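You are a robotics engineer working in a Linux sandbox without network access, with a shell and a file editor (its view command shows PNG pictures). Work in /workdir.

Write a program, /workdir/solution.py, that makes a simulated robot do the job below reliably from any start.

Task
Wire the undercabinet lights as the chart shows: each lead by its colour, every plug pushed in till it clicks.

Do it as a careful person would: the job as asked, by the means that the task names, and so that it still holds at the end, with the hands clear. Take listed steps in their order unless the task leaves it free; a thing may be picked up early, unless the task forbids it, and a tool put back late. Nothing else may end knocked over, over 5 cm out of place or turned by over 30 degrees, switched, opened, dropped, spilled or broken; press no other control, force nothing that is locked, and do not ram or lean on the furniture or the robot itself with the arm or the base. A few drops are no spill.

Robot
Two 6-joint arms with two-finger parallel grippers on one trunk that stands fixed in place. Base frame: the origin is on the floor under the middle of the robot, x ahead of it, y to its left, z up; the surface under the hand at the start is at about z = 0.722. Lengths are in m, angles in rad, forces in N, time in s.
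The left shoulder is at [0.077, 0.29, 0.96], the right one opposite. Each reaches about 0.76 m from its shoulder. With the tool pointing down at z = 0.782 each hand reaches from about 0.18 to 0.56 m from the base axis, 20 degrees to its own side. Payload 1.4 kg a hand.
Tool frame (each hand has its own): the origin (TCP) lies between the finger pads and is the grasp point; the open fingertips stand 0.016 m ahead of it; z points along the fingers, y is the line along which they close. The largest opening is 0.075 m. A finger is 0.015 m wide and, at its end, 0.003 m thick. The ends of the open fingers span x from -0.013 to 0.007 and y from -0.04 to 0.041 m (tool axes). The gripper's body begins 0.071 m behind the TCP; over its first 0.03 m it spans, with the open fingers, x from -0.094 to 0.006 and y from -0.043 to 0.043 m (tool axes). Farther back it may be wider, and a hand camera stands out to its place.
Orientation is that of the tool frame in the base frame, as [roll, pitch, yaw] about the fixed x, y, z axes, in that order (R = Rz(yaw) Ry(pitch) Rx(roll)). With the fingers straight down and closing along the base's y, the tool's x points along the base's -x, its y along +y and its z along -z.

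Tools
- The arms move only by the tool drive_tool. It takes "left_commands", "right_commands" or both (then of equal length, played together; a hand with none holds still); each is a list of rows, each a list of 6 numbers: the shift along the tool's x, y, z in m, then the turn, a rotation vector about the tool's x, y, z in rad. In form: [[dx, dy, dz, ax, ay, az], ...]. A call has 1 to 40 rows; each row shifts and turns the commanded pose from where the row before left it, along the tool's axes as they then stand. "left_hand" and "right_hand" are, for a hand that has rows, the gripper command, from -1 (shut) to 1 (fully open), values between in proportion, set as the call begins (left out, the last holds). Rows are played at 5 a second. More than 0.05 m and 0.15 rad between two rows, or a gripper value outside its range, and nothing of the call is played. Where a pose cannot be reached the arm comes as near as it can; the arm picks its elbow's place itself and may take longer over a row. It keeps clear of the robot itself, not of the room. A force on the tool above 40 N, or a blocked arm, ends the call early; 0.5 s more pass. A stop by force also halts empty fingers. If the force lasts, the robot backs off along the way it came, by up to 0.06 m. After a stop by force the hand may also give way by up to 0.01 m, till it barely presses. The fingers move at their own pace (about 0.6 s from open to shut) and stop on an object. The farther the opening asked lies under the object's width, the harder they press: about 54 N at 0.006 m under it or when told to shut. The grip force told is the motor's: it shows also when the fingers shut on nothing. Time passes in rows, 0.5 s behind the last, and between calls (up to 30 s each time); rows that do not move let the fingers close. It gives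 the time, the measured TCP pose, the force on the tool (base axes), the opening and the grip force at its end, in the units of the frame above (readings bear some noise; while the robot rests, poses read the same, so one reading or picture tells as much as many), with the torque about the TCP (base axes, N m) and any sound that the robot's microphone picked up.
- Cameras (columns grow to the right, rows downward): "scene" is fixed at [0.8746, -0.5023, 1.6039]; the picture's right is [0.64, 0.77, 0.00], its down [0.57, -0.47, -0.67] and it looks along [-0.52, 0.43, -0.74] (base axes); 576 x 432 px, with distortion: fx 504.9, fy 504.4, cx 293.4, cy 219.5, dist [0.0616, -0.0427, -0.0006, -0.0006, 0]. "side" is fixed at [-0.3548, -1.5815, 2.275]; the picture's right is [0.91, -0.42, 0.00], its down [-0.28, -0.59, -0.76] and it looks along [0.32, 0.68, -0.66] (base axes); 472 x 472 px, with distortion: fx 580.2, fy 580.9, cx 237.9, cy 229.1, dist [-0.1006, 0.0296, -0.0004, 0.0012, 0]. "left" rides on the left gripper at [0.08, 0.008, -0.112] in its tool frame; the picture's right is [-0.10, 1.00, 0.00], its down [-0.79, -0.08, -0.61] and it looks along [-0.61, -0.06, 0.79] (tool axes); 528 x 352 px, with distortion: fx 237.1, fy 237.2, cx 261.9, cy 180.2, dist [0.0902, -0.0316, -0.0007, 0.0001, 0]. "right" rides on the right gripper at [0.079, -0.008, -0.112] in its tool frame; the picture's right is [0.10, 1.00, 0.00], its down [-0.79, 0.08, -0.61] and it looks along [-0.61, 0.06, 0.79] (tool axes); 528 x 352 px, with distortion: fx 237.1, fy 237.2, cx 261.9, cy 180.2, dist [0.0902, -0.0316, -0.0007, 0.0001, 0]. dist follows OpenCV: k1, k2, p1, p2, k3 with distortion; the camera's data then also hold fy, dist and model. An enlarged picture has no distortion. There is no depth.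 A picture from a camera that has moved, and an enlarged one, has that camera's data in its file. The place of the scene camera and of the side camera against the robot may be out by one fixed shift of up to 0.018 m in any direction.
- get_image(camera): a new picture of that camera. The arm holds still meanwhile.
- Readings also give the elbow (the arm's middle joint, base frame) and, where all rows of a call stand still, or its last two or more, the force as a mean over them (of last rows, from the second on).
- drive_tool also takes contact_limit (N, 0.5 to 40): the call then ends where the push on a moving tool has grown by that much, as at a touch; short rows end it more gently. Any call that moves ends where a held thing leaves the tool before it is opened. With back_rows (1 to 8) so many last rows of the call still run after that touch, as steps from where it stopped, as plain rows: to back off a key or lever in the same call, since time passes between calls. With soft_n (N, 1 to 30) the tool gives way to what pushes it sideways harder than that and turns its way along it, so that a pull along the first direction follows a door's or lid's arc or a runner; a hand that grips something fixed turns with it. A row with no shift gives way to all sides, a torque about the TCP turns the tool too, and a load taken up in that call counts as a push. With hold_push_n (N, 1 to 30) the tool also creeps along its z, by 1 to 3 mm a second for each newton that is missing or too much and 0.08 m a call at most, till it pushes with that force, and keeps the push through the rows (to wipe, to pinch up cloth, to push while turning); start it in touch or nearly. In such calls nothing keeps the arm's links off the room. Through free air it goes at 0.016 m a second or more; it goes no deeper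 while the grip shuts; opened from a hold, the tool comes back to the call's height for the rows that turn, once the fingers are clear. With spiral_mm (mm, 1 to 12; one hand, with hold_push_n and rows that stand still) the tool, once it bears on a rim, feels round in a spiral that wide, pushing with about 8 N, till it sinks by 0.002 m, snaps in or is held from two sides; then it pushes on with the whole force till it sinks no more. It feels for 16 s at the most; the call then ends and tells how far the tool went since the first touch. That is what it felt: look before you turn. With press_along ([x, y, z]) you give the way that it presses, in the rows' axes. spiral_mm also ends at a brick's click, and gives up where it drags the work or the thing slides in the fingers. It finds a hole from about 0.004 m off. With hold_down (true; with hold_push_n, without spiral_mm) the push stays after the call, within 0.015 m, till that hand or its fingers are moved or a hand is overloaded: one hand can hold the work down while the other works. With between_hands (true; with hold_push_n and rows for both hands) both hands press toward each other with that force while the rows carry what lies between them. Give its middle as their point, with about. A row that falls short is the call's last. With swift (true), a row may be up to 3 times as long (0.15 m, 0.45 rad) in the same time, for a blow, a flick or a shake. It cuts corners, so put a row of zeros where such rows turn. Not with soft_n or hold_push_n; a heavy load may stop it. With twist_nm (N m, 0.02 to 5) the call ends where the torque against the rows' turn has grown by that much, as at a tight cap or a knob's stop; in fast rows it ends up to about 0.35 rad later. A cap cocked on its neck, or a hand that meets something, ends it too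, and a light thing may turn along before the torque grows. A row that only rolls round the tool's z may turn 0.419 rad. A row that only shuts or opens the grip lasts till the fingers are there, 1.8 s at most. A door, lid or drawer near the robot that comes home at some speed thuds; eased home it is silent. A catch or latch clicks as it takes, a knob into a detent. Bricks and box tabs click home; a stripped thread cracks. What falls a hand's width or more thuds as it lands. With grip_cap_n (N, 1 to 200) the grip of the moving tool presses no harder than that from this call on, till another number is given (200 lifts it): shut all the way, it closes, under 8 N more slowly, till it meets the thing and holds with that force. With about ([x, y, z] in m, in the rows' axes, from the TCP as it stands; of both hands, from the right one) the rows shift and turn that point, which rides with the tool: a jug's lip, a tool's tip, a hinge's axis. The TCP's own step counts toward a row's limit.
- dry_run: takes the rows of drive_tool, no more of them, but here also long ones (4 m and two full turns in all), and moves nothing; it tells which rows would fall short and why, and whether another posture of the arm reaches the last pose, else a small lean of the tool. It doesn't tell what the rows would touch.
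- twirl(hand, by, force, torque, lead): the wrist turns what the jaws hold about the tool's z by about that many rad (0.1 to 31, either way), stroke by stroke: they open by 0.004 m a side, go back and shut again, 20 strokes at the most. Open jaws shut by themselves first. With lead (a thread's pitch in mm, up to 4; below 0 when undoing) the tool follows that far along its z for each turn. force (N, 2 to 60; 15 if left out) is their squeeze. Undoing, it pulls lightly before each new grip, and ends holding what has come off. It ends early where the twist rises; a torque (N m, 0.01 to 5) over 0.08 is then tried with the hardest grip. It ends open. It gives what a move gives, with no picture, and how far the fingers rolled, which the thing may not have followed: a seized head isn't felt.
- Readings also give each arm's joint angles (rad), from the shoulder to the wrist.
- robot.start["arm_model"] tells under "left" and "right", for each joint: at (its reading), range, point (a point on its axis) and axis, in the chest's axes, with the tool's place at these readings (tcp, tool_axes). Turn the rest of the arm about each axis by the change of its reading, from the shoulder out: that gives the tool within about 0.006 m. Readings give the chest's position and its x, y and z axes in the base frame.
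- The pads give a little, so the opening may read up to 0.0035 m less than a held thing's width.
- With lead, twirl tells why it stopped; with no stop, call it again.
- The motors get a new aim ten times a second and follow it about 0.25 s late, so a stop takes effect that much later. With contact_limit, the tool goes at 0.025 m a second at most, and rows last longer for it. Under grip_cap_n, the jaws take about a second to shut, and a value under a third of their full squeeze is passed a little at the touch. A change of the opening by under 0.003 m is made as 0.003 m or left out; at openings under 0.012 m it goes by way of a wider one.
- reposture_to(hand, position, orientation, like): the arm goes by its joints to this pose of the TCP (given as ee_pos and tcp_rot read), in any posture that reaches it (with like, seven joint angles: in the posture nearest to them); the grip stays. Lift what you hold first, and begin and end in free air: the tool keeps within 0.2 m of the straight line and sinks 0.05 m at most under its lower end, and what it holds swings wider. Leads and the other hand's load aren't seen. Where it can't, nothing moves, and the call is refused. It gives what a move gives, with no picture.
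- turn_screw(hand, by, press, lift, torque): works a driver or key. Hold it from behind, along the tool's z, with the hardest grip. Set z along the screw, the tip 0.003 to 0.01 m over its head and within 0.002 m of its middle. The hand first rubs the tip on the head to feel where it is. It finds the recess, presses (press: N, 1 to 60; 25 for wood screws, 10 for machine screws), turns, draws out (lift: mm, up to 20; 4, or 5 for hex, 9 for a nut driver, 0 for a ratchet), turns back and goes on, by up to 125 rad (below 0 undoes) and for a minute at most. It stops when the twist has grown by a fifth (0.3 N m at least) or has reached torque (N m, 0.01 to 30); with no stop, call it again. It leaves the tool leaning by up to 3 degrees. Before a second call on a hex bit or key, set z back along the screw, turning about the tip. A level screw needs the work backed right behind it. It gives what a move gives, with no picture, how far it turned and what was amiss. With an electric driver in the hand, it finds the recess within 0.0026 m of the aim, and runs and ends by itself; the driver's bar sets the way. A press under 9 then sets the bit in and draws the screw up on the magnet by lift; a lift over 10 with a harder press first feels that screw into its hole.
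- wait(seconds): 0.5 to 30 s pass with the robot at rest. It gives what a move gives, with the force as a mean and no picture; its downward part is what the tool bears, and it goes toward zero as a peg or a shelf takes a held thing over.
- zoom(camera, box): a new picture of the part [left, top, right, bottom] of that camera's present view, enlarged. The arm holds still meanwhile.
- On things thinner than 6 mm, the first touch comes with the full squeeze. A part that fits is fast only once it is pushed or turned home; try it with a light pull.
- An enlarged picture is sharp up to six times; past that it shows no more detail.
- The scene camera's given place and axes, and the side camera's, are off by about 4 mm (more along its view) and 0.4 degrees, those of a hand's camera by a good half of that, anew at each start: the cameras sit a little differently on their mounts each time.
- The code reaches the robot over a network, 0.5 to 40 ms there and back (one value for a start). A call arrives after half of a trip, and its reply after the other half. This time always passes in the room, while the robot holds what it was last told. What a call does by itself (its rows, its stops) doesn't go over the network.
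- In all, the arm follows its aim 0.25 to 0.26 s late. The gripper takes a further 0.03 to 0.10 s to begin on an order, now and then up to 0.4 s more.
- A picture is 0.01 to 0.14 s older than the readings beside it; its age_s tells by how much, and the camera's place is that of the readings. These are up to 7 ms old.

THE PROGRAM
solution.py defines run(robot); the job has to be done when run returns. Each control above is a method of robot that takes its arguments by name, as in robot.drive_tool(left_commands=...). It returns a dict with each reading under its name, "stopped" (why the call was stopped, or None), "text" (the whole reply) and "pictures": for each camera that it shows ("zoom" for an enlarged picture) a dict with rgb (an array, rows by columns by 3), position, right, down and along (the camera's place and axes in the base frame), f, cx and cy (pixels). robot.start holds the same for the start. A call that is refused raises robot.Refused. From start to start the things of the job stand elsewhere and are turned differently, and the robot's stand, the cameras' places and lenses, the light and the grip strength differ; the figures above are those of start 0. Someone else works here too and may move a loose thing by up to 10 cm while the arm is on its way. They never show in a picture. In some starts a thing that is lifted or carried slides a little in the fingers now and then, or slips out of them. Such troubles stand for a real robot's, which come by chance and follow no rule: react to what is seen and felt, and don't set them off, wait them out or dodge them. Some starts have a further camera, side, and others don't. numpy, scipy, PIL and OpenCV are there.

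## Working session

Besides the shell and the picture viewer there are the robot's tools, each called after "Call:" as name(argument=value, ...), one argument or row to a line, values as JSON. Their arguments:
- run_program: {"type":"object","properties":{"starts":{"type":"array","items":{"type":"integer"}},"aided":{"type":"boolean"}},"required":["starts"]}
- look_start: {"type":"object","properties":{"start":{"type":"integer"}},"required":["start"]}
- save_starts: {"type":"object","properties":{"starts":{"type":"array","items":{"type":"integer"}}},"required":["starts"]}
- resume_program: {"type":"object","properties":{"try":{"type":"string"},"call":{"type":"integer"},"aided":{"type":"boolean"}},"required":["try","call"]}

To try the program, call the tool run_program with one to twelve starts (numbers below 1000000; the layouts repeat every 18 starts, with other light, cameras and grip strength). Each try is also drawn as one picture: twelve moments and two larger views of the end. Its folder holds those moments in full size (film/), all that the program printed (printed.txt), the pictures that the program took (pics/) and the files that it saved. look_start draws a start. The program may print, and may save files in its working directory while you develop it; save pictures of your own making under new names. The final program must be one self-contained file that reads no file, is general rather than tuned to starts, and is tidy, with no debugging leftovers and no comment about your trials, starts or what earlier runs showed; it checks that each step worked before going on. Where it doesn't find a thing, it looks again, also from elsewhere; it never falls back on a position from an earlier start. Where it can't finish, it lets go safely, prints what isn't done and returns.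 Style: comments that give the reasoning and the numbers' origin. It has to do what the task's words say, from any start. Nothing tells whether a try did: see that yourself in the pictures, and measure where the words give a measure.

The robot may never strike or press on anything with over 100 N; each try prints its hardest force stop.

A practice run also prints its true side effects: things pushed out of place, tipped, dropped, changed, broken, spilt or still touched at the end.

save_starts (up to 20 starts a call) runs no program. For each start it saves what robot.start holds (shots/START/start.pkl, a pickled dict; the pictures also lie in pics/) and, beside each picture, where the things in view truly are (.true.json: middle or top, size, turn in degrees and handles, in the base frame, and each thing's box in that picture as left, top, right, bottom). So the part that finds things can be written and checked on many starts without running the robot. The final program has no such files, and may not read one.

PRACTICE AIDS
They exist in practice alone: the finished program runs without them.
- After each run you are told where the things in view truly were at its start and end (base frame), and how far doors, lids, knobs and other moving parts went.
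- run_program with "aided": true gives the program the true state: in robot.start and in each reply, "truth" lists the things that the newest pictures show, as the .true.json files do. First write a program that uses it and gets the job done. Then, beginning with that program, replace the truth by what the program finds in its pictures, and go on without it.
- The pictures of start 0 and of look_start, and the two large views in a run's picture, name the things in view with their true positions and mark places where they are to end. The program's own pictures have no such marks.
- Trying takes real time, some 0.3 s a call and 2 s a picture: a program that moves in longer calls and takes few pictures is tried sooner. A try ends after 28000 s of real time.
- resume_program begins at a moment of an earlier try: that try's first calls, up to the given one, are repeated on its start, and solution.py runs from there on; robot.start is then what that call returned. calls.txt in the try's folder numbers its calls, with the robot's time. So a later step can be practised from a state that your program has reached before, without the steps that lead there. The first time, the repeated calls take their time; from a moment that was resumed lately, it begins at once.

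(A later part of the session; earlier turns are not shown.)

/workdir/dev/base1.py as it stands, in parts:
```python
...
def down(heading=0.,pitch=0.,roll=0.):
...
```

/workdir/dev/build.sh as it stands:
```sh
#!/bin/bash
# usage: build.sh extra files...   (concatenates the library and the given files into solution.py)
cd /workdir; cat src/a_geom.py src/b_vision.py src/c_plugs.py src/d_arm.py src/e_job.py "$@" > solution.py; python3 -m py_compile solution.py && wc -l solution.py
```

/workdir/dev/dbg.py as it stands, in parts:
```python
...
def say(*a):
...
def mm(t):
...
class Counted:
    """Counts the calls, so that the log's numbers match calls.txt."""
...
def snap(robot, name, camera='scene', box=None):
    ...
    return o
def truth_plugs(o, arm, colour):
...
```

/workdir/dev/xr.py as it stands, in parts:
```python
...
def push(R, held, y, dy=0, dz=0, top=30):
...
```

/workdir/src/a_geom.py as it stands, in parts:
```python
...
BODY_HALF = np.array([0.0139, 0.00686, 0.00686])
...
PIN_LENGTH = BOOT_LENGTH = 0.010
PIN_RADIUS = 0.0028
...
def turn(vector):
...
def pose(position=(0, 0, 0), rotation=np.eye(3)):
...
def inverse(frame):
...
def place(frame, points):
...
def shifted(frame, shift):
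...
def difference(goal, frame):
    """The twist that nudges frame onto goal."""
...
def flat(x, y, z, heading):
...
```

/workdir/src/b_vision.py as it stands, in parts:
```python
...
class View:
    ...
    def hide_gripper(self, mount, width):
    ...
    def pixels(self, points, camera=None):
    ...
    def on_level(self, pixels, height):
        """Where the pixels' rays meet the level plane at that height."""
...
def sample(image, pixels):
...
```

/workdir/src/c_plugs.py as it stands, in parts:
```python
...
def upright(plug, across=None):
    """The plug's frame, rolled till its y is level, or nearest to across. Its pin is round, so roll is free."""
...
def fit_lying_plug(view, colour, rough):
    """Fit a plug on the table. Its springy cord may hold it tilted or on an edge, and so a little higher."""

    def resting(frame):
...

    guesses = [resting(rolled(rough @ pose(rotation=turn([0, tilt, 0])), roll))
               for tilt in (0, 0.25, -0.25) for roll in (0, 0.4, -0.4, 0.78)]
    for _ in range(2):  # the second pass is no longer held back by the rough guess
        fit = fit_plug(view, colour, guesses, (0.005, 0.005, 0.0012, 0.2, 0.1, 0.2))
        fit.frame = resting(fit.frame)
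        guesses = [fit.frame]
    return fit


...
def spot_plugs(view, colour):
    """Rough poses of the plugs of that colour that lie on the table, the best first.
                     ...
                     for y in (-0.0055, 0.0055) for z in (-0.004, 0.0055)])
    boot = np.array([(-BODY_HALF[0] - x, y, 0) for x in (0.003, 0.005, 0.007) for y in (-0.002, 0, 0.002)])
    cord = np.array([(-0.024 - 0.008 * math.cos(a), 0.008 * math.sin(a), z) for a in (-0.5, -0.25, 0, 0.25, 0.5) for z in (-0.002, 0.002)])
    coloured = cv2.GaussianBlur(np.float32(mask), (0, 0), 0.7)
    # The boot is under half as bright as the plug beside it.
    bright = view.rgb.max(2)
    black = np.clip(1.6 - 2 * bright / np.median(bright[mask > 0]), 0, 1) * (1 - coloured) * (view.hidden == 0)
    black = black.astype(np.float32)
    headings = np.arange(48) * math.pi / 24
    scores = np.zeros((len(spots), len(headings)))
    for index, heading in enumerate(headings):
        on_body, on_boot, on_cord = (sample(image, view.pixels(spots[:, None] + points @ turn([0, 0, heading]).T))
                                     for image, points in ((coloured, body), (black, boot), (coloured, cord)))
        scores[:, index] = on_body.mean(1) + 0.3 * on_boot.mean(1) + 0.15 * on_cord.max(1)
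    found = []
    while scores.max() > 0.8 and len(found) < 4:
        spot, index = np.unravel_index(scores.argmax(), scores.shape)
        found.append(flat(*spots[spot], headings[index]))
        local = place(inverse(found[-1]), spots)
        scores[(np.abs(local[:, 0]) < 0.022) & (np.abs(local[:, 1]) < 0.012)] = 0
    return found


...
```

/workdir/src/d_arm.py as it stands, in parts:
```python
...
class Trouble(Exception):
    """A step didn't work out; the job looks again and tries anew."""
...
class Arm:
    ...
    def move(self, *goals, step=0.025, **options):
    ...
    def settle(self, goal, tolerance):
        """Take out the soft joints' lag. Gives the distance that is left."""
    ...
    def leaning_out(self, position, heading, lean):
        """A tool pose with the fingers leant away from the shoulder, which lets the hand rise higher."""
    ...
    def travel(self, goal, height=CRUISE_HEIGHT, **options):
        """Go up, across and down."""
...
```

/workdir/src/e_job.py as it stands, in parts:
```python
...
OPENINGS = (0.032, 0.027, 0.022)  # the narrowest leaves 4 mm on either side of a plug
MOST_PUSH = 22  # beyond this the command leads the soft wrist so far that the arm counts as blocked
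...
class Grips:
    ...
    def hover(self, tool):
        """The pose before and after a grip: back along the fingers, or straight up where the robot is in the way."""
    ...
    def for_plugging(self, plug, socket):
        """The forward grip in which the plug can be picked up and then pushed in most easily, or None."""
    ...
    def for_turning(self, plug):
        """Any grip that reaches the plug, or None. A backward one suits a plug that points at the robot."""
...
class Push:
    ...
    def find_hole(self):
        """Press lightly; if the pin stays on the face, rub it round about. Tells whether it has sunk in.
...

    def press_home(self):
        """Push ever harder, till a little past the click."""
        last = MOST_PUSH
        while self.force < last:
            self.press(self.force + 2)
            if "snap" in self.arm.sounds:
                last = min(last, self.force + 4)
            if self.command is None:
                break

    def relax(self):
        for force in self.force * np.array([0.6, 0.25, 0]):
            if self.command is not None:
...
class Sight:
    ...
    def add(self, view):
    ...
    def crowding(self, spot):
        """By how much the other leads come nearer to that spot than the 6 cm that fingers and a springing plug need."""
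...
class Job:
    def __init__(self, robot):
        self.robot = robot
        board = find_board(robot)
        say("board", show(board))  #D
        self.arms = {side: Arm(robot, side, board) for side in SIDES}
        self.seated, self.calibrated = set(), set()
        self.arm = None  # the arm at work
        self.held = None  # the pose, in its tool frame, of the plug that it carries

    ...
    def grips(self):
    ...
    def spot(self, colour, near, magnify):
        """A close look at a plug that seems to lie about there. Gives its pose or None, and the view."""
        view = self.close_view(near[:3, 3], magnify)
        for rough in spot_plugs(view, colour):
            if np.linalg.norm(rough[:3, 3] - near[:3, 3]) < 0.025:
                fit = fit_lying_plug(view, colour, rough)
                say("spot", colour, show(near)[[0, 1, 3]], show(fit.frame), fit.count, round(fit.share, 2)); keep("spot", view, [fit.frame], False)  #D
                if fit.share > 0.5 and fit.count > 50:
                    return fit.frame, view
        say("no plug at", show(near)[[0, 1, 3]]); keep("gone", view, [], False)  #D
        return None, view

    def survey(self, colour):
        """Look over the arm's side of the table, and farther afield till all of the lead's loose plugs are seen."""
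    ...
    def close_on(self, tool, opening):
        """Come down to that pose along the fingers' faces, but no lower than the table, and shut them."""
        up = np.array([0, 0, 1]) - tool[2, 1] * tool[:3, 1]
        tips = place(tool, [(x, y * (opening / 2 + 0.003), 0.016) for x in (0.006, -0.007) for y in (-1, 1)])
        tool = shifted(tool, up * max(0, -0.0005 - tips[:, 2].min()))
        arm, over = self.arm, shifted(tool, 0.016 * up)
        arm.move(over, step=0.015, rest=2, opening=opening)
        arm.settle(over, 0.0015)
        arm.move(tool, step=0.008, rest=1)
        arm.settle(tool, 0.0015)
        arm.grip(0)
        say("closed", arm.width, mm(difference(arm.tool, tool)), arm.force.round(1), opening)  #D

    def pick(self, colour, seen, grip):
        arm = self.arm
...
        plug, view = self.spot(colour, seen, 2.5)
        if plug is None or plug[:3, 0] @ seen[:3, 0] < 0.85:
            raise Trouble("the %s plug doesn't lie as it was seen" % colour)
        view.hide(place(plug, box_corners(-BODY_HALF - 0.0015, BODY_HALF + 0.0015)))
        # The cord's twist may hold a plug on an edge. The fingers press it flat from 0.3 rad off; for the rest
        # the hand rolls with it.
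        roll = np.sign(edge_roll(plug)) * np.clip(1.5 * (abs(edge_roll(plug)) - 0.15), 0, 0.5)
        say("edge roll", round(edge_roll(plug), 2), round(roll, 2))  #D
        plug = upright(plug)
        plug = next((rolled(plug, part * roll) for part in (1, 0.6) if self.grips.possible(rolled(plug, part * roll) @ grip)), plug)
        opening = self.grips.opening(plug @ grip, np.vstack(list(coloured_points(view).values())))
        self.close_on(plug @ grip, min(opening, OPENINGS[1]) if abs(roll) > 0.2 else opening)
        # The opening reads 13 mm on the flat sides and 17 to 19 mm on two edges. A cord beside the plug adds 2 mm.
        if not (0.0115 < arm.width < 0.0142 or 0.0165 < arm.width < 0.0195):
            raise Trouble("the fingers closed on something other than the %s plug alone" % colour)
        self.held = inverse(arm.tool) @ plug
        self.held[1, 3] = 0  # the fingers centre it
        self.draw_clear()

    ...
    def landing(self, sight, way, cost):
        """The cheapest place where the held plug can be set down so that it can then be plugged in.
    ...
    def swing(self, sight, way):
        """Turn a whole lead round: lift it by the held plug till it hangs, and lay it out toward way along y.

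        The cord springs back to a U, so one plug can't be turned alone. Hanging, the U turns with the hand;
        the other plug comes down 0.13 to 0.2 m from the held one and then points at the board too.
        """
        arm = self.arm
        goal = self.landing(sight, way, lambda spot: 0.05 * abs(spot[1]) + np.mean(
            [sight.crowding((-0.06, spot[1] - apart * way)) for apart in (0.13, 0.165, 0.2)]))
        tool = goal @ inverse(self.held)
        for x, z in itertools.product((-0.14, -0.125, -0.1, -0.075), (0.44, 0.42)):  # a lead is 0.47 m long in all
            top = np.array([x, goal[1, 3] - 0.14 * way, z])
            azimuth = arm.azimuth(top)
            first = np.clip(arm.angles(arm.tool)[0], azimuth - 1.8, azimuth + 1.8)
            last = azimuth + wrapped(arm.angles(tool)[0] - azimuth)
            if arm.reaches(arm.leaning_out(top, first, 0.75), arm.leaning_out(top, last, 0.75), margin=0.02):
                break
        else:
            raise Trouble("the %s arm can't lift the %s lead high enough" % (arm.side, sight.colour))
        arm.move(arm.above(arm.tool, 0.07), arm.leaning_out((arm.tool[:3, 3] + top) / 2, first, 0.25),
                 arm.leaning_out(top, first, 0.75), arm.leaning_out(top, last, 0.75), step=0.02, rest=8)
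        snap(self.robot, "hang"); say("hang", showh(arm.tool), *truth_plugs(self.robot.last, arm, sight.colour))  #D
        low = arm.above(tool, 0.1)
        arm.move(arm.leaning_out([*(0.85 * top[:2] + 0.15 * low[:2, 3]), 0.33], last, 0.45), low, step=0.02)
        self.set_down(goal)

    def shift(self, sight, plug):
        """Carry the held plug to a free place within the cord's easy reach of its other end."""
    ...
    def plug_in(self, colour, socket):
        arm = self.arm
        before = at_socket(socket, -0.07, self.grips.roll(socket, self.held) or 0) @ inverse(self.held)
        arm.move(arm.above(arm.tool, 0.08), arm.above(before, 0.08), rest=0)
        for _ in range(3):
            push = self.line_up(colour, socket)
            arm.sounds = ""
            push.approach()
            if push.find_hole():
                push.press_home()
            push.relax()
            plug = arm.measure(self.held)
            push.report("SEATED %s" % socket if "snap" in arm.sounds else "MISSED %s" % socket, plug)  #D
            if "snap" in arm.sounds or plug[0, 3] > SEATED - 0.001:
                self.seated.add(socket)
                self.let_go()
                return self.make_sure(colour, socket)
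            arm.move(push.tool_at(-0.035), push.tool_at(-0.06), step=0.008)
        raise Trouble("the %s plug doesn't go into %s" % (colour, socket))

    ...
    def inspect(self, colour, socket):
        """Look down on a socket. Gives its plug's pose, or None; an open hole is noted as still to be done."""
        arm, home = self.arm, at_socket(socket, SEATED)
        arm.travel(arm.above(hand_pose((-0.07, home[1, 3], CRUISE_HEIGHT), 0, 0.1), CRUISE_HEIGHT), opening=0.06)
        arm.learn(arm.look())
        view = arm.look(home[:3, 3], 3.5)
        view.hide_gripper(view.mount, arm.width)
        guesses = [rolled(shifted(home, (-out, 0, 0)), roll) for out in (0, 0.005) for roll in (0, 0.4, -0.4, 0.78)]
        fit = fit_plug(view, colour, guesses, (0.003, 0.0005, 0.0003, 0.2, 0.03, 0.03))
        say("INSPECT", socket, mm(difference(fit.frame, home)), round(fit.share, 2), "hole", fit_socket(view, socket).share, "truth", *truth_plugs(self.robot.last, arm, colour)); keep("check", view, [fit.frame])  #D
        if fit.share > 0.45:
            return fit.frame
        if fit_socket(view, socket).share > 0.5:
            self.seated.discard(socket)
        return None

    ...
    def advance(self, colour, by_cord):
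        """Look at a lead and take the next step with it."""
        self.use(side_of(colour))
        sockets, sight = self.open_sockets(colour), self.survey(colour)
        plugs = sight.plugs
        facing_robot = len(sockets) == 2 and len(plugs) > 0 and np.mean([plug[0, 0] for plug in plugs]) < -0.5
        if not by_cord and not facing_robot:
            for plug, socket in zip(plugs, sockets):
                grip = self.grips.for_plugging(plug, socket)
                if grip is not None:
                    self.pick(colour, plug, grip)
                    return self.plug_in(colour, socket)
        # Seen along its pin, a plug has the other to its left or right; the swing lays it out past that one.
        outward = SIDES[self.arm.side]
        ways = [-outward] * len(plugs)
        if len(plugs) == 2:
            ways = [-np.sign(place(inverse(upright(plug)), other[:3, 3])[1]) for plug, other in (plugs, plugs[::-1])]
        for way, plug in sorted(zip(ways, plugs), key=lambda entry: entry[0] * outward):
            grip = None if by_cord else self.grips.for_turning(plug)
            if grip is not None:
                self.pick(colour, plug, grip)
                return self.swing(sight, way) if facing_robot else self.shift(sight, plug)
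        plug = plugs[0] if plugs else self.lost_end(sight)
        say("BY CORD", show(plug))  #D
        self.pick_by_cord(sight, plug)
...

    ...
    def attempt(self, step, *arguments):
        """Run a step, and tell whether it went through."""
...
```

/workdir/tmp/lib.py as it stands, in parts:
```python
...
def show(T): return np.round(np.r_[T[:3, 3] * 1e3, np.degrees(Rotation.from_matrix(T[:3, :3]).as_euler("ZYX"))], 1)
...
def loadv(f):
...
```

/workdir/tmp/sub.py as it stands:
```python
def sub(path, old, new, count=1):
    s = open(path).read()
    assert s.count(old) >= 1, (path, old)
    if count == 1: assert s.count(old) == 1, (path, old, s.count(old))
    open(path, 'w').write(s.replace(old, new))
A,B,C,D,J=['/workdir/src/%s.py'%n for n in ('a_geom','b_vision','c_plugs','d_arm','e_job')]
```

View /workdir/tmp/m.jpg

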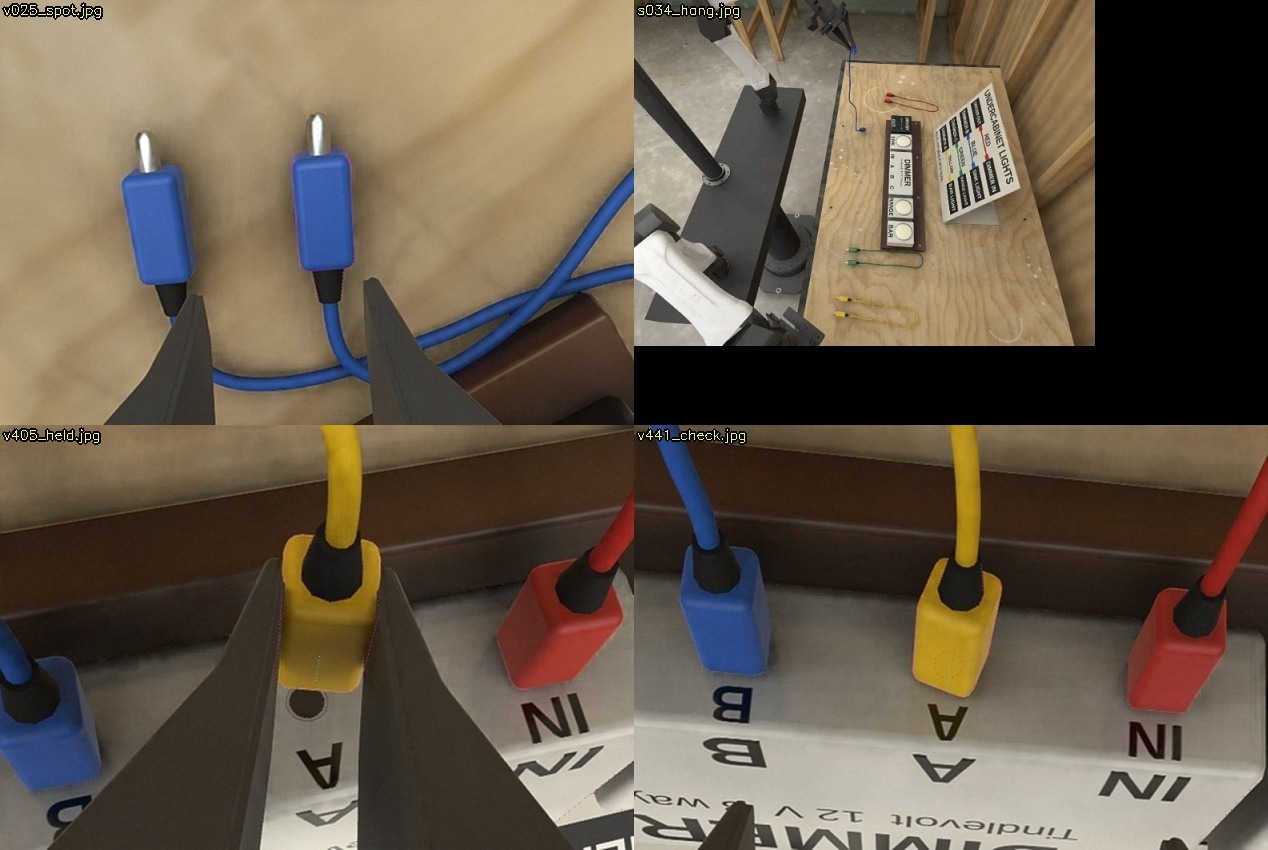

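```bash
cd /workdir && python3 - <<'EOF'
exec(open('tmp/sub.py').read())
sub(C, '''    """Fit a plug on the table. Its springy cord may hold it tilted or on an edge, and so a little higher."""

    def resting(frame):
        return pose(view.on_level(view.pixels(frame[:3, 3]), np.abs(frame[2, :3]) @ BODY_HALF), frame[:3, :3])
''', '''    """Fit a plug on the table. Its springy cord may hold it on an edge or on its pin, and so a little higher."""

    def resting(frame):
        height = max(np.abs(frame[2, :3]) @ BODY_HALF, abs(frame[2, 0]) * (BODY_HALF[0] + PIN_LENGTH - PIN_RADIUS) + PIN_RADIUS)
        return pose(view.on_level(view.pixels(frame[:3, 3]), height), frame[:3, :3])
''')
sub(C, '''    headings = np.arange(48) * math.pi / 24
    scores = np.zeros((len(spots), len(headings)))
    for index, heading in enumerate(headings):
        on_body, on_boot, on_cord = (sample(image, view.pixels(spots[:, None] + points @ turn([0, 0, heading]).T))
                                     for image, points in ((coloured, body), (black, boot), (coloured, cord)))
        scores[:, index] = on_body.mean(1) + 0.3 * on_boot.mean(1) + 0.15 * on_cord.max(1)
''', '''    # A plug lies flat or, less often, nose down.
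    rotations = [turn([0, 0, heading]) @ turn([0, tilt, 0]) for tilt in (0, 0.6) for heading in np.arange(48) * math.pi / 24]
    scores = np.zeros((len(spots), len(rotations)))
    for index, rotation in enumerate(rotations):
        on_body, on_boot, on_cord = (sample(image, view.pixels(spots[:, None] + points @ rotation.T))
                                     for image, points in ((coloured, body), (black, boot), (coloured, cord)))
        scores[:, index] = on_body.mean(1) + 0.3 * on_boot.mean(1) + 0.15 * on_cord.max(1) + 0.15 * rotation[2, 0]
''')
sub(C, '''        found.append(flat(*spots[spot], headings[index]))
        local = place(inverse(found[-1]), spots)
''', '''        found.append(pose(spots[spot], rotations[index]))
        local = place(inverse(found[-1]), spots)
''')
EOF
cat > tmp/t21.py <<'EOF'
exec(open('tmp/lib.py').read())
import re
for f,c in [('017_start3/v039_survey','blue'),('017_start3/v040_spot','blue'),('017_start3/v053_spot','blue'),('017_start3/v055_gone','blue'),('017_start3/v062_spot','blue'),('017_start3/v063_spot','blue'),('017_start3/v096_spot','blue'),('017_start3/v018_survey','blue'),('017_start3/v019_spot','blue'),('017_start3/v255_spot','red'),('017_start3/v236_spot','red'),('017_start3/v239_spot','red'),('017_start3/v307_spot','red')]:
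    v=loadv('runs/%s.pkl'%f); v.hide_gripper(v.mount,v.width); t=time.time()
    rs=spot_plugs(v,c); t=time.time()-t
    print(f,round(t,2))
    for r in rs:
        t=time.time();fit=fit_lying_plug(v,c,r);print('    ',show(r),show(fit.frame),fit.count,round(fit.share,2),round(time.time()-t,2))
EOF
python3 tmp/t21.py
```

```text
017_start3/v039_survey 0.03
     [ -82.   190.     6.9 -142.5    0.     0. ] [ -84.2  188.7   10.5 -141.7    3.6  -39.3] 120 0.89 0.05
     [-102.    34.     6.9  -90.    34.4    0. ] [-107.1   38.5   16.2  -89.8   39.3   28.4] 137 0.91 0.05
017_start3/v040_spot 0.03
     [ -84.   190.     6.9 -142.5    0.     0. ] [ -86.4  188.2   15.8 -135.5   37.4  -28.2] 117 0.91 0.14
017_start3/v053_spot 0.02
     [-104.    42.     6.9 -105.     0.     0. ] [-104.9   39.8    9.9 -107.2   -5.4   17.8] 104 0.74 0.14
017_start3/v055_gone 0.0
017_start3/v062_spot 0.03
     [ -82.   186.     6.9 -157.5    0.     0. ] [ -83.4  184.9   11.2 -152.2    7.1   54.3] 100 0.74 0.14
017_start3/v063_spot 0.02
     [-100.    32.     6.9  -97.5   34.4    0. ] [-105.3   37.2   15.3 -100.9   36.2   14.2] 129 0.88 0.05
017_start3/v096_spot 0.03
     [ -88.   192.     6.9 -142.5    0.     0. ] [ -89.8  190.7   10.4 -138.7    3.4   53.5] 106 0.79 0.14
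017_start3/v018_survey 0.03
     [-48.  270.    6.9 150.    0.    0. ] [-50.3 270.9   7.9 150.3  -3.9  -1.2] 127 0.93 0.05
     [-70.  234.    6.9 150.    0.    0. ] [-71.8 235.1   7.9 150.6  -4.4   0.1] 129 0.93 0.05
017_start3/v019_spot 0.04
     [-50.  272.    6.9 150.    0.    0. ] [-49.8 271.4   7.3 149.4  -1.3   0.8] 126 0.93 0.05
     [-72.  236.    6.9 150.    0.    0. ] [-71.4 235.5   7.4 149.5  -1.6   1.3] 133 0.96 0.05
017_start3/v255_spot 0.02
     [-104.   192.     6.9  -22.5   34.4    0. ] [-105.   191.2   11.8  -22.2   21.3   -2.9] 109 0.76 0.14
017_start3/v236_spot 0.03
     [-146.   438.     6.9  157.5    0.     0. ] [-146.3  438.5    8.   153.4   -4.2    1.3] 99 0.7 0.14
     [-126.   476.     6.9  150.     0.     0. ] [-127.3  476.     7.7  153.6   -2.4    2.1] 105 0.74 0.12
017_start3/v239_spot 0.03
     [-128.   476.     6.9  150.     0.     0. ] [-128.9  475.8    9.3  153.   -10.3    0.4] 106 0.76 0.14
     [-148.   438.     6.9  150.     0.     0. ] [-147.6  438.2    7.3  152.9   -0.9   -2. ] 107 0.77 0.13
017_start3/v307_spot 0.02
     [-84.  402.    6.9  60.    0.    0. ] [-83.2 402.    7.2  60.3  -0.8   1.5] 113 0.75 0.14
```

```bash
cd /workdir && python3 - <<'EOF'
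exec(open('tmp/sub.py').read())
sub(C, 'for tilt in (0, 0.25, -0.25) for roll in (0, 0.4, -0.4, 0.78)]', 'for tilt in (0, 0.3, -0.3, 0.6) for roll in (0, 0.4, -0.4, 0.78)]')
sub(J, '''        for rough in spot_plugs(view, colour):
            if np.linalg.norm(rough[:3, 3] - near[:3, 3]) < 0.025:
''', '''        for rough in spot_plugs(view, colour) + [upright(near)]:
            if np.linalg.norm(rough[:3, 3] - near[:3, 3]) < 0.025:
''')
sub(J, '''        arm.settle(over, 0.0015)
        arm.move(tool, step=0.008, rest=1)
        arm.settle(tool, 0.0015)
''', '''        arm.settle(over, 0.0015)
        in_the_air = arm.force[2]
        arm.move(tool, step=0.008, rest=1)
        arm.settle(tool, 0.0015)
        for _ in range(3):
            if arm.force[2] > in_the_air + 10:  # fingertips that press on the table can't slide shut
                say("ease", arm.force.round(1), mm(difference(arm.tool, tool)))  #D
                arm.move(shifted(arm.tool, 0.002 * up), rest=1)
''')
sub(J, '''    def pick(self, colour, seen, grip):
        arm = self.arm
        arm.travel(self.grips.hover(upright(seen) @ grip), opening=OPENINGS[0])
        plug, view = self.spot(colour, seen, 2.5)
        if plug is None or plug[:3, 0] @ seen[:3, 0] < 0.85:
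            raise Trouble("the %s plug doesn't lie as it was seen" % colour)
''', '''    def pick(self, colour, plug, choose):
        """Take a plug in the grip that choose gives for its pose. A close look from over it has the last word."""
        arm = self.arm
        for _ in range(3):
            seen, grip = plug, choose(plug)
            if grip is None:
                raise Trouble("no grip suits the %s plug as it lies" % colour)
            arm.travel(self.grips.hover(upright(seen) @ grip), opening=OPENINGS[0])
            plug, view = self.spot(colour, seen, 2.5)
            if plug is None:
                raise Trouble("the %s plug isn't where it was seen" % colour)
            if plug[:3, 0] @ seen[:3, 0] > math.cos(0.35) and math.dist(plug[:3, 3], seen[:3, 3]) < 0.012:
                break
''')
sub(J, '''                grip = self.grips.for_plugging(plug, socket)
                if grip is not None:
                    self.pick(colour, plug, grip)
''', '''                if self.grips.for_plugging(plug, socket) is not None:
                    self.pick(colour, plug, lambda lying: self.grips.for_plugging(lying, socket))
''')
sub(J, '''            grip = None if by_cord else self.grips.for_turning(plug)
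            if grip is not None:
                self.pick(colour, plug, grip)
                return self.swing(sight, way) if facing_robot else self.shift(sight, plug)
''', '''            if not by_cord and self.grips.for_turning(plug) is not None:
                self.pick(colour, plug, self.grips.for_turning)
                # Lifting the whole lead also fetches back an end that is out of sight.
                return self.swing(sight, way) if facing_robot or len(plugs) < len(sockets) else self.shift(sight, plug)
''')
sub(J, '''        goal = self.landing(sight, way, lambda spot: 0.05 * abs(spot[1]) + np.mean(
            [sight.crowding((-0.06, spot[1] - apart * way)) for apart in (0.13, 0.165, 0.2)]))
''', '''
        def cost(spot):
            """Near the sockets, with the other plug on free table and well away from the table's ends."""
            others = spot[1] - way * np.array([0.13, 0.165, 0.2])
            return 0.1 * abs(spot[1]) + np.mean([0.5 * sight.crowding((-0.06, y)) + max(0, abs(y) - 0.45) for y in others])

        goal = self.landing(sight, way, cost)
''')
sub(J, '''(0.44, 0.42)):  # a lead is 0.47 m long in all''', '''(0.48, 0.46)):  # a lead hangs 0.44 m from a level plug''')
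sub(J, '''arm.leaning_out(top, first, 0.75), arm.leaning_out(top, last, 0.75), margin''', '''arm.leaning_out(top, first, 0.85), arm.leaning_out(top, last, 0.85), margin''')
sub(J, '''arm.leaning_out(top, first, 0.75), arm.leaning_out(top, last, 0.75), step''', '''arm.leaning_out(top, first, 0.85), arm.leaning_out(top, last, 0.85), step''')
# remember the force of the click
sub(J, '''    def press_home(self):
        """Push ever harder, till a little past the click."""
        last = MOST_PUSH
        while''', '''    def press_home(self, last=MOST_PUSH):
        """Push ever harder, till a little past the click. Gives the last force."""
        while''')
sub(J, '''            if self.command is None:
                break

    def relax''', '''            if self.command is None:
                break
        return last

    def relax''')
sub(J, '''        self.seated, self.calibrated = set(), set()
''', '''        self.calibrated = set()
        self.seated = {}  # the sockets that have their plug, with the force that pushed it home
''')
sub(J, '''            if push.find_hole():
                push.press_home()
''', '''            force = push.press_home() if push.find_hole() else MOST_PUSH
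''')
sub(J, 'self.seated.add(socket)', 'self.seated[socket] = force')
sub(J, 'self.seated.discard(socket)', 'del self.seated[socket]')
sub(J, '''            arm.sounds = ""
            push.press_home()
''', '''            arm.sounds = ""
            push.press_home(self.seated[socket])
''')
EOF
cat > dev/swingtest.py <<'EOF'

def run(robot):
    robot = Counted(robot)
    job = Job(robot)
    for colour, other in (("blue", "red"), ("green", "yellow")):
        job.attempt(job.advance, colour, False)
        job.survey(colour)
        o = snap(robot, "after")
        say("OTHER", other, *truth_plugs(o, job.arm, other))
EOF
dev/build.sh dev/dbg.py dev/swingtest.py
```

```text
1698 solution.py
```

Call:
run_program(
  starts=[3,5,8,13,16,21,23,26,1,2,7,9],
  aided=true,
)

```text
start 3: the program ran to its end; ended at 153 s after 94 calls; force stops 0; side effects: none; picture: runs/018_start3/film.png
truly, at the start (base frame, m): red lead middle [0.408, 0.5, 0.725]; red plug middle [0.302, 0.578, 0.729], turned -117.0 degrees; red plug middle [0.283, 0.54, 0.729], turned -117.0 degrees; blue lead middle [0.412, 0.251, 0.749]; blue plug middle [0.38, 0.374, 0.729], turned -121.0 degrees; blue plug middle [0.358, 0.338, 0.729], turned -121.0 degrees; green lead middle [0.423, -0.199, 0.725]; green plug middle [0.293, -0.166, 0.729], turned -86.0 degrees; green plug middle [0.296, -0.208, 0.729], turned -86.0 degrees; yellow lead middle [0.554, -0.299, 0.725]; yellow plug middle [0.423, -0.286, 0.729], turned -86.0 degrees; yellow plug middle [0.426, -0.328, 0.729], turned -86.0 degrees
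truly, at the end (base frame, m): red lead middle [0.408, 0.5, 0.725]; red plug middle [0.302, 0.578, 0.729], turned -117.0 degrees; red plug middle [0.283, 0.54, 0.729], turned -117.0 degrees; blue lead middle [0.4, 0.236, 0.789]; blue plug middle [0.321, 0.144, 0.729], turned 7.0 degrees; blue plug middle [0.333, 0.302, 0.738], turned -52.0 degrees; green lead middle [0.209, -0.027, 0.724]; green plug middle [0.316, -0.133, 0.729], turned 73.0 degrees; green plug middle [0.321, 0.065, 0.731], turned 157.0 degrees; yellow lead middle [0.554, -0.299, 0.725]; yellow plug middle [0.423, -0.286, 0.729], turned -86.0 degrees; yellow plug middle [0.426, -0.328, 0.729], turned -86.0 degrees

start 5: the program ran to its end; ended at 150 s after 94 calls; force stops 0; side effects: none; picture: runs/018_start5/film.png
truly, at the start (base frame, m): red lead middle [0.56, 0.331, 0.725]; red plug middle [0.439, 0.382, 0.729], turned -104.0 degrees; red plug middle [0.429, 0.342, 0.729], turned -104.0 degrees; blue lead middle [0.392, 0.195, 0.725]; blue plug middle [0.267, 0.153, 0.729], turned -62.0 degrees; blue plug middle [0.287, 0.116, 0.729], turned -62.0 degrees; green lead middle [0.394, -0.466, 0.725]; green plug middle [0.296, -0.378, 0.729], turned -123.0 degrees; green plug middle [0.273, -0.413, 0.729], turned -123.0 degrees; yellow lead middle [0.398, -0.437, 0.727]; yellow plug middle [0.28, -0.488, 0.729], turned -57.0 degrees; yellow plug middle [0.303, -0.523, 0.729], turned -57.0 degrees
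truly, at the end (base frame, m): red lead middle [0.56, 0.331, 0.725]; red plug middle [0.439, 0.382, 0.729], turned -104.0 degrees; red plug middle [0.429, 0.342, 0.729], turned -104.0 degrees; blue lead middle [0.315, 0.022, 0.728]; blue plug middle [0.383, -0.06, 0.732], turned -121.0 degrees; blue plug middle [0.374, 0.153, 0.729], turned -17.0 degrees; green lead middle [0.325, -0.197, 0.729]; green plug middle [0.328, -0.339, 0.729], turned 177.0 degrees; green plug middle [0.416, -0.167, 0.731], turned -114.0 degrees; yellow lead middle [0.424, -0.489, 0.726]; yellow plug middle [0.294, -0.495, 0.729], turned -79.0 degrees; yellow plug middle [0.304, -0.526, 0.729], turned -78.0 degrees

start 8: the program ran to its end; ended at 158 s after 99 calls; force stops 0; side effects: none; picture: runs/018_start8/film.png
truly, at the start (base frame, m): red lead middle [0.552, 0.393, 0.725]; red plug middle [0.429, 0.44, 0.729], turned -101.0 degrees; red plug middle [0.42, 0.399, 0.729], turned -101.0 degrees; blue lead middle [0.375, 0.341, 0.725]; blue plug middle [0.263, 0.402, 0.729], turned -118.0 degrees; blue plug middle [0.244, 0.365, 0.729], turned -118.0 degrees; green lead middle [0.451, -0.313, 0.726]; green plug middle [0.319, -0.297, 0.729], turned -81.0 degrees; green plug middle [0.325, -0.338, 0.729], turned -81.0 degrees; yellow lead middle [0.36, -0.374, 0.725]; yellow plug middle [0.233, -0.409, 0.729], turned -65.0 degrees; yellow plug middle [0.25, -0.447, 0.729], turned -65.0 degrees
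truly, at the end (base frame, m): red lead middle [0.552, 0.393, 0.725]; red plug middle [0.429, 0.44, 0.729], turned -101.0 degrees; red plug middle [0.42, 0.399, 0.729], turned -101.0 degrees; blue lead middle [0.218, 0.135, 0.726]; blue plug middle [0.323, 0.039, 0.734], turned 27.0 degrees; blue plug middle [0.335, 0.227, 0.729], turned 99.0 degrees; green lead middle [0.22, -0.151, 0.725]; green plug middle [0.343, -0.23, 0.729], turned 85.0 degrees; green plug middle [0.321, -0.04, 0.732], turned 164.0 degrees; yellow lead middle [0.36, -0.374, 0.725]; yellow plug middle [0.233, -0.409, 0.729], turned -65.0 degrees; yellow plug middle [0.25, -0.447, 0.729], turned -65.0 degrees

start 13: the program ran to its end; ended at 151 s after 94 calls; force stops 0; side effects: none; picture: runs/018_start13/film.png
truly, at the start (base frame, m): red lead middle [0.541, 0.332, 0.725]; red plug middle [0.411, 0.355, 0.729], turned -91.0 degrees; red plug middle [0.411, 0.313, 0.729], turned -91.0 degrees; blue lead middle [0.425, 0.308, 0.751]; blue plug middle [0.313, 0.365, 0.729], turned -104.0 degrees; blue plug middle [0.302, 0.324, 0.729], turned -104.0 degrees; green lead middle [0.419, -0.342, 0.725]; green plug middle [0.304, -0.277, 0.729], turned -110.0 degrees; green plug middle [0.289, -0.316, 0.729], turned -110.0 degrees; yellow lead middle [0.545, -0.511, 0.725]; yellow plug middle [0.425, -0.459, 0.729], turned -104.0 degrees; yellow plug middle [0.414, -0.5, 0.729], turned -104.0 degrees
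truly, at the end (base frame, m): red lead middle [0.541, 0.332, 0.725]; red plug middle [0.411, 0.355, 0.729], turned -91.0 degrees; red plug middle [0.411, 0.313, 0.729], turned -91.0 degrees; blue lead middle [0.343, 0.153, 0.728]; blue plug middle [0.316, 0.04, 0.734], turned -5.0 degrees; blue plug middle [0.287, 0.043, 0.732], turned -22.0 degrees; green lead middle [0.231, -0.161, 0.726]; green plug middle [0.36, -0.249, 0.729], turned 72.0 degrees; green plug middle [0.321, -0.031, 0.732], turned 154.0 degrees; yellow lead middle [0.545, -0.511, 0.725]; yellow plug middle [0.425, -0.459, 0.729], turned -104.0 degrees; yellow plug middle [0.414, -0.5, 0.729], turned -104.0 degrees

start 16: the program ran to its end; ended at 128 s after 87 calls; force stops 0; side effects: none; picture: runs/018_start16/film.png
truly, at the start (base frame, m): red lead middle [0.448, 0.402, 0.725]; red plug middle [0.316, 0.408, 0.729], turned -83.0 degrees; red plug middle [0.321, 0.366, 0.729], turned -83.0 degrees; blue lead middle [0.482, 0.196, 0.751]; blue plug middle [0.39, 0.265, 0.729], turned -110.0 degrees; blue plug middle [0.375, 0.225, 0.729], turned -110.0 degrees; green lead middle [0.458, -0.367, 0.725]; green plug middle [0.352, -0.287, 0.729], turned -101.0 degrees; green plug middle [0.344, -0.328, 0.729], turned -101.0 degrees; yellow lead middle [0.542, -0.479, 0.725]; yellow plug middle [0.414, -0.507, 0.729], turned -69.0 degrees; yellow plug middle [0.429, -0.546, 0.729], turned -69.0 degrees
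truly, at the end (base frame, m): red lead middle [0.448, 0.402, 0.725]; red plug middle [0.316, 0.408, 0.729], turned -83.0 degrees; red plug middle [0.321, 0.366, 0.729], turned -83.0 degrees; blue lead middle [0.219, 0.091, 0.727]; blue plug middle [0.319, -0.015, 0.731], turned 36.0 degrees; blue plug middle [0.343, 0.157, 0.732], turned 127.0 degrees; green lead middle [0.458, -0.367, 0.725]; green plug middle [0.352, -0.287, 0.729], turned -101.0 degrees; green plug middle [0.344, -0.328, 0.729], turned -101.0 degrees; yellow lead middle [0.542, -0.479, 0.725]; yellow plug middle [0.414, -0.507, 0.729], turned -69.0 degrees; yellow plug middle [0.429, -0.546, 0.729], turned -69.0 degrees
Trying anew: the right arm was stopped: stopped in row 2 (right hand): the arm was blocked (hand on something outside); the commanded pose is now the measured one

start 21: the program ran to its end; ended at 154 s after 96 calls; force stops 1, the hardest at 40 N; side effects: none; picture: runs/018_start21/film.png
truly, at the start (base frame, m): red lead middle [0.408, 0.5, 0.725]; red plug middle [0.302, 0.578, 0.729], turned -117.0 degrees; red plug middle [0.283, 0.541, 0.729], turned -117.0 degrees; blue lead middle [0.412, 0.251, 0.749]; blue plug middle [0.38, 0.374, 0.729], turned -121.0 degrees; blue plug middle [0.358, 0.338, 0.729], turned -121.0 degrees; green lead middle [0.423, -0.199, 0.725]; green plug middle [0.293, -0.166, 0.729], turned -86.0 degrees; green plug middle [0.296, -0.208, 0.729], turned -86.0 degrees; yellow lead middle [0.554, -0.298, 0.725]; yellow plug middle [0.423, -0.286, 0.729], turned -86.0 degrees; yellow plug middle [0.426, -0.328, 0.729], turned -86.0 degrees
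truly, at the end (base frame, m): red lead middle [0.408, 0.5, 0.725]; red plug middle [0.302, 0.578, 0.729], turned -117.0 degrees; red plug middle [0.283, 0.541, 0.729], turned -117.0 degrees; blue lead middle [0.412, 0.25, 0.749]; blue plug middle [0.379, 0.373, 0.729], turned -120.0 degrees; blue plug middle [0.358, 0.338, 0.729], turned -121.0 degrees; green lead middle [0.218, -0.042, 0.725]; green plug middle [0.336, -0.13, 0.729], turned 86.0 degrees; green plug middle [0.321, 0.065, 0.732], turned 161.0 degrees; yellow lead middle [0.554, -0.298, 0.725]; yellow plug middle [0.423, -0.286, 0.729], turned -86.0 degrees; yellow plug middle [0.426, -0.328, 0.729], turned -86.0 degrees

start 23: the program ran to its end; ended at 148 s after 93 calls; force stops 0; side effects: none; picture: runs/018_start23/film.png
truly, at the start (base frame, m): red lead middle [0.56, 0.331, 0.725]; red plug middle [0.439, 0.382, 0.729], turned -104.0 degrees; red plug middle [0.429, 0.342, 0.729], turned -104.0 degrees; blue lead middle [0.392, 0.195, 0.725]; blue plug middle [0.267, 0.153, 0.729], turned -62.0 degrees; blue plug middle [0.287, 0.116, 0.729], turned -62.0 degrees; green lead middle [0.394, -0.466, 0.725]; green plug middle [0.296, -0.378, 0.729], turned -123.0 degrees; green plug middle [0.273, -0.413, 0.729], turned -123.0 degrees; yellow lead middle [0.398, -0.437, 0.727]; yellow plug middle [0.28, -0.488, 0.729], turned -57.0 degrees; yellow plug middle [0.303, -0.523, 0.729], turned -57.0 degrees; wiring chart middle [0.749, -0.201, 0.855], turned -80.0 degrees
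truly, at the end (base frame, m): red lead middle [0.56, 0.331, 0.725]; red plug middle [0.439, 0.382, 0.729], turned -104.0 degrees; red plug middle [0.429, 0.342, 0.729], turned -104.0 degrees; blue lead middle [0.313, 0.023, 0.728]; blue plug middle [0.385, -0.06, 0.731], turned -105.0 degrees; blue plug middle [0.375, 0.153, 0.729], turned -19.0 degrees; green lead middle [0.303, -0.207, 0.727]; green plug middle [0.341, -0.346, 0.729], turned -170.0 degrees; green plug middle [0.379, -0.14, 0.731], turned -91.0 degrees; yellow lead middle [0.425, -0.488, 0.726]; yellow plug middle [0.295, -0.495, 0.729], turned -79.0 degrees; yellow plug middle [0.304, -0.526, 0.729], turned -78.0 degrees

start 26: the program ran to its end; ended at 159 s after 96 calls; force stops 0; side effects: none; picture: runs/018_start26/film.png
truly, at the start (base frame, m): red lead middle [0.552, 0.394, 0.725]; red plug middle [0.428, 0.44, 0.729], turned -101.0 degrees; red plug middle [0.42, 0.399, 0.729], turned -101.0 degrees; blue lead middle [0.375, 0.341, 0.725]; blue plug middle [0.263, 0.402, 0.729], turned -118.0 degrees; blue plug middle [0.243, 0.365, 0.729], turned -118.0 degrees; green lead middle [0.451, -0.312, 0.726]; green plug middle [0.319, -0.297, 0.729], turned -81.0 degrees; green plug middle [0.325, -0.338, 0.729], turned -81.0 degrees; yellow lead middle [0.36, -0.374, 0.725]; yellow plug middle [0.233, -0.409, 0.729], turned -65.0 degrees; yellow plug middle [0.25, -0.447, 0.729], turned -65.0 degrees
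truly, at the end (base frame, m): red lead middle [0.552, 0.394, 0.725]; red plug middle [0.428, 0.44, 0.729], turned -101.0 degrees; red plug middle [0.42, 0.399, 0.729], turned -101.0 degrees; blue lead middle [0.219, 0.13, 0.729]; blue plug middle [0.32, 0.033, 0.735], turned 37.0 degrees; blue plug middle [0.348, 0.207, 0.729], turned 91.0 degrees; green lead middle [0.221, -0.143, 0.725]; green plug middle [0.343, -0.228, 0.729], turned 78.0 degrees; green plug middle [0.321, -0.039, 0.732], turned 167.0 degrees; yellow lead middle [0.36, -0.374, 0.725]; yellow plug middle [0.233, -0.409, 0.729], turned -65.0 degrees; yellow plug middle [0.25, -0.447, 0.729], turned -65.0 degrees

start 1: the program ran to its end; ended at 152 s after 92 calls; force stops 0; side effects: none; picture: runs/018_start1/film.png
truly, at the start (base frame, m): red lead middle [0.596, 0.629, 0.725]; red plug middle [0.477, 0.574, 0.729], turned -56.0 degrees; red plug middle [0.5, 0.539, 0.729], turned -56.0 degrees; blue lead middle [0.572, 0.456, 0.725]; blue plug middle [0.442, 0.472, 0.729], turned -88.0 degrees; blue plug middle [0.443, 0.43, 0.729], turned -88.0 degrees; green lead middle [0.436, -0.191, 0.725]; green plug middle [0.333, -0.11, 0.729], turned -119.0 degrees; green plug middle [0.312, -0.146, 0.729], turned -119.0 degrees; yellow lead middle [0.465, -0.339, 0.725]; yellow plug middle [0.341, -0.296, 0.729], turned -100.0 degrees; yellow plug middle [0.334, -0.337, 0.729], turned -100.0 degrees
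truly, at the end (base frame, m): red lead middle [0.596, 0.629, 0.725]; red plug middle [0.477, 0.574, 0.729], turned -56.0 degrees; red plug middle [0.5, 0.539, 0.729], turned -56.0 degrees; blue lead middle [0.325, 0.205, 0.728]; blue plug middle [0.404, 0.16, 0.729], turned -82.0 degrees; blue plug middle [0.345, 0.347, 0.729], turned -4.0 degrees; green lead middle [0.266, -0.04, 0.726]; green plug middle [0.38, -0.145, 0.729], turned 54.0 degrees; green plug middle [0.371, 0.07, 0.731], turned 148.0 degrees; yellow lead middle [0.465, -0.339, 0.725]; yellow plug middle [0.341, -0.296, 0.729], turned -100.0 degrees; yellow plug middle [0.334, -0.337, 0.729], turned -100.0 degrees

start 2: the program ran to its end; ended at 147 s after 93 calls; force stops 0; side effects: none; picture: runs/018_start2/film.png
truly, at the start (base frame, m): red lead middle [0.463, 0.491, 0.725]; red plug middle [0.332, 0.504, 0.729], turned -87.0 degrees; red plug middle [0.334, 0.462, 0.729], turned -87.0 degrees; blue lead middle [0.473, 0.394, 0.725]; blue plug middle [0.357, 0.332, 0.729], turned -53.0 degrees; blue plug middle [0.382, 0.298, 0.729], turned -53.0 degrees; green lead middle [0.396, -0.294, 0.725]; green plug middle [0.3, -0.203, 0.729], turned -124.0 degrees; green plug middle [0.277, -0.238, 0.729], turned -124.0 degrees; yellow lead middle [0.404, -0.408, 0.725]; yellow plug middle [0.273, -0.422, 0.729], turned -75.0 degrees; yellow plug middle [0.284, -0.462, 0.729], turned -75.0 degrees; wiring chart middle [0.72, 0.137, 0.855], turned -70.0 degrees
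truly, at the end (base frame, m): red lead middle [0.463, 0.491, 0.725]; red plug middle [0.332, 0.504, 0.729], turned -87.0 degrees; red plug middle [0.334, 0.462, 0.729], turned -87.0 degrees; blue lead middle [0.216, 0.165, 0.726]; blue plug middle [0.322, 0.042, 0.731], turned 31.0 degrees; blue plug middle [0.335, 0.261, 0.729], turned 105.0 degrees; green lead middle [0.258, -0.129, 0.727]; green plug middle [0.318, -0.259, 0.729], turned -163.0 degrees; green plug middle [0.36, -0.047, 0.732], turned -50.0 degrees; yellow lead middle [0.404, -0.408, 0.725]; yellow plug middle [0.273, -0.422, 0.729], turned -75.0 degrees; yellow plug middle [0.284, -0.462, 0.729], turned -75.0 degrees

start 7: the program ran to its end; ended at 148 s after 91 calls; force stops 0; side effects: none; picture: runs/018_start7/film.png
truly, at the start (base frame, m): red lead middle [0.552, 0.377, 0.725]; red plug middle [0.42, 0.379, 0.729], turned -82.0 degrees; red plug middle [0.426, 0.338, 0.729], turned -82.0 degrees; blue lead middle [0.447, 0.3, 0.725]; blue plug middle [0.316, 0.299, 0.729], turned -80.0 degrees; blue plug middle [0.323, 0.258, 0.729], turned -80.0 degrees; green lead middle [0.432, -0.373, 0.725]; green plug middle [0.32, -0.299, 0.729], turned -90.0 degrees; green plug middle [0.32, -0.341, 0.729], turned -90.0 degrees; yellow lead middle [0.396, -0.511, 0.725]; yellow plug middle [0.271, -0.471, 0.729], turned -98.0 degrees; yellow plug middle [0.265, -0.513, 0.729], turned -98.0 degrees
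truly, at the end (base frame, m): red lead middle [0.552, 0.377, 0.725]; red plug middle [0.42, 0.379, 0.729], turned -82.0 degrees; red plug middle [0.426, 0.338, 0.729], turned -82.0 degrees; blue lead middle [0.324, 0.026, 0.729]; blue plug middle [0.386, -0.057, 0.731], turned -97.0 degrees; blue plug middle [0.393, 0.152, 0.729], turned -22.0 degrees; green lead middle [0.265, -0.188, 0.725]; green plug middle [0.345, -0.315, 0.729], turned 63.0 degrees; green plug middle [0.372, -0.137, 0.732], turned 160.0 degrees; yellow lead middle [0.396, -0.511, 0.725]; yellow plug middle [0.271, -0.471, 0.729], turned -98.0 degrees; yellow plug middle [0.265, -0.513, 0.729], turned -98.0 degrees

start 9: the program ran to its end; ended at 147 s after 91 calls; force stops 0; side effects: none; picture: runs/018_start9/film.png
truly, at the start (base frame, m): red lead middle [0.402, 0.548, 0.725]; red plug middle [0.277, 0.505, 0.729], turned -62.0 degrees; red plug middle [0.297, 0.468, 0.729], turned -62.0 degrees; blue lead middle [0.447, 0.39, 0.725]; blue plug middle [0.319, 0.422, 0.729], turned -95.0 degrees; blue plug middle [0.316, 0.38, 0.729], turned -95.0 degrees; green lead middle [0.486, -0.312, 0.725]; green plug middle [0.38, -0.235, 0.729], turned -117.0 degrees; green plug middle [0.36, -0.272, 0.729], turned -117.0 degrees; yellow lead middle [0.395, -0.442, 0.725]; yellow plug middle [0.3, -0.35, 0.729], turned -125.0 degrees; yellow plug middle [0.276, -0.385, 0.729], turned -125.0 degrees
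truly, at the end (base frame, m): red lead middle [0.402, 0.548, 0.725]; red plug middle [0.277, 0.505, 0.729], turned -62.0 degrees; red plug middle [0.297, 0.468, 0.729], turned -62.0 degrees; blue lead middle [0.29, 0.168, 0.741]; blue plug middle [0.376, 0.094, 0.729], turned -25.0 degrees; blue plug middle [0.395, 0.258, 0.729], turned 37.0 degrees; green lead middle [0.282, -0.082, 0.74]; green plug middle [0.371, -0.199, 0.729], turned 86.0 degrees; green plug middle [0.371, 0.015, 0.729], turned -170.0 degrees; yellow lead middle [0.395, -0.442, 0.725]; yellow plug middle [0.3, -0.35, 0.729], turned -125.0 degrees; yellow plug middle [0.276, -0.385, 0.729], turned -125.0 degrees
```

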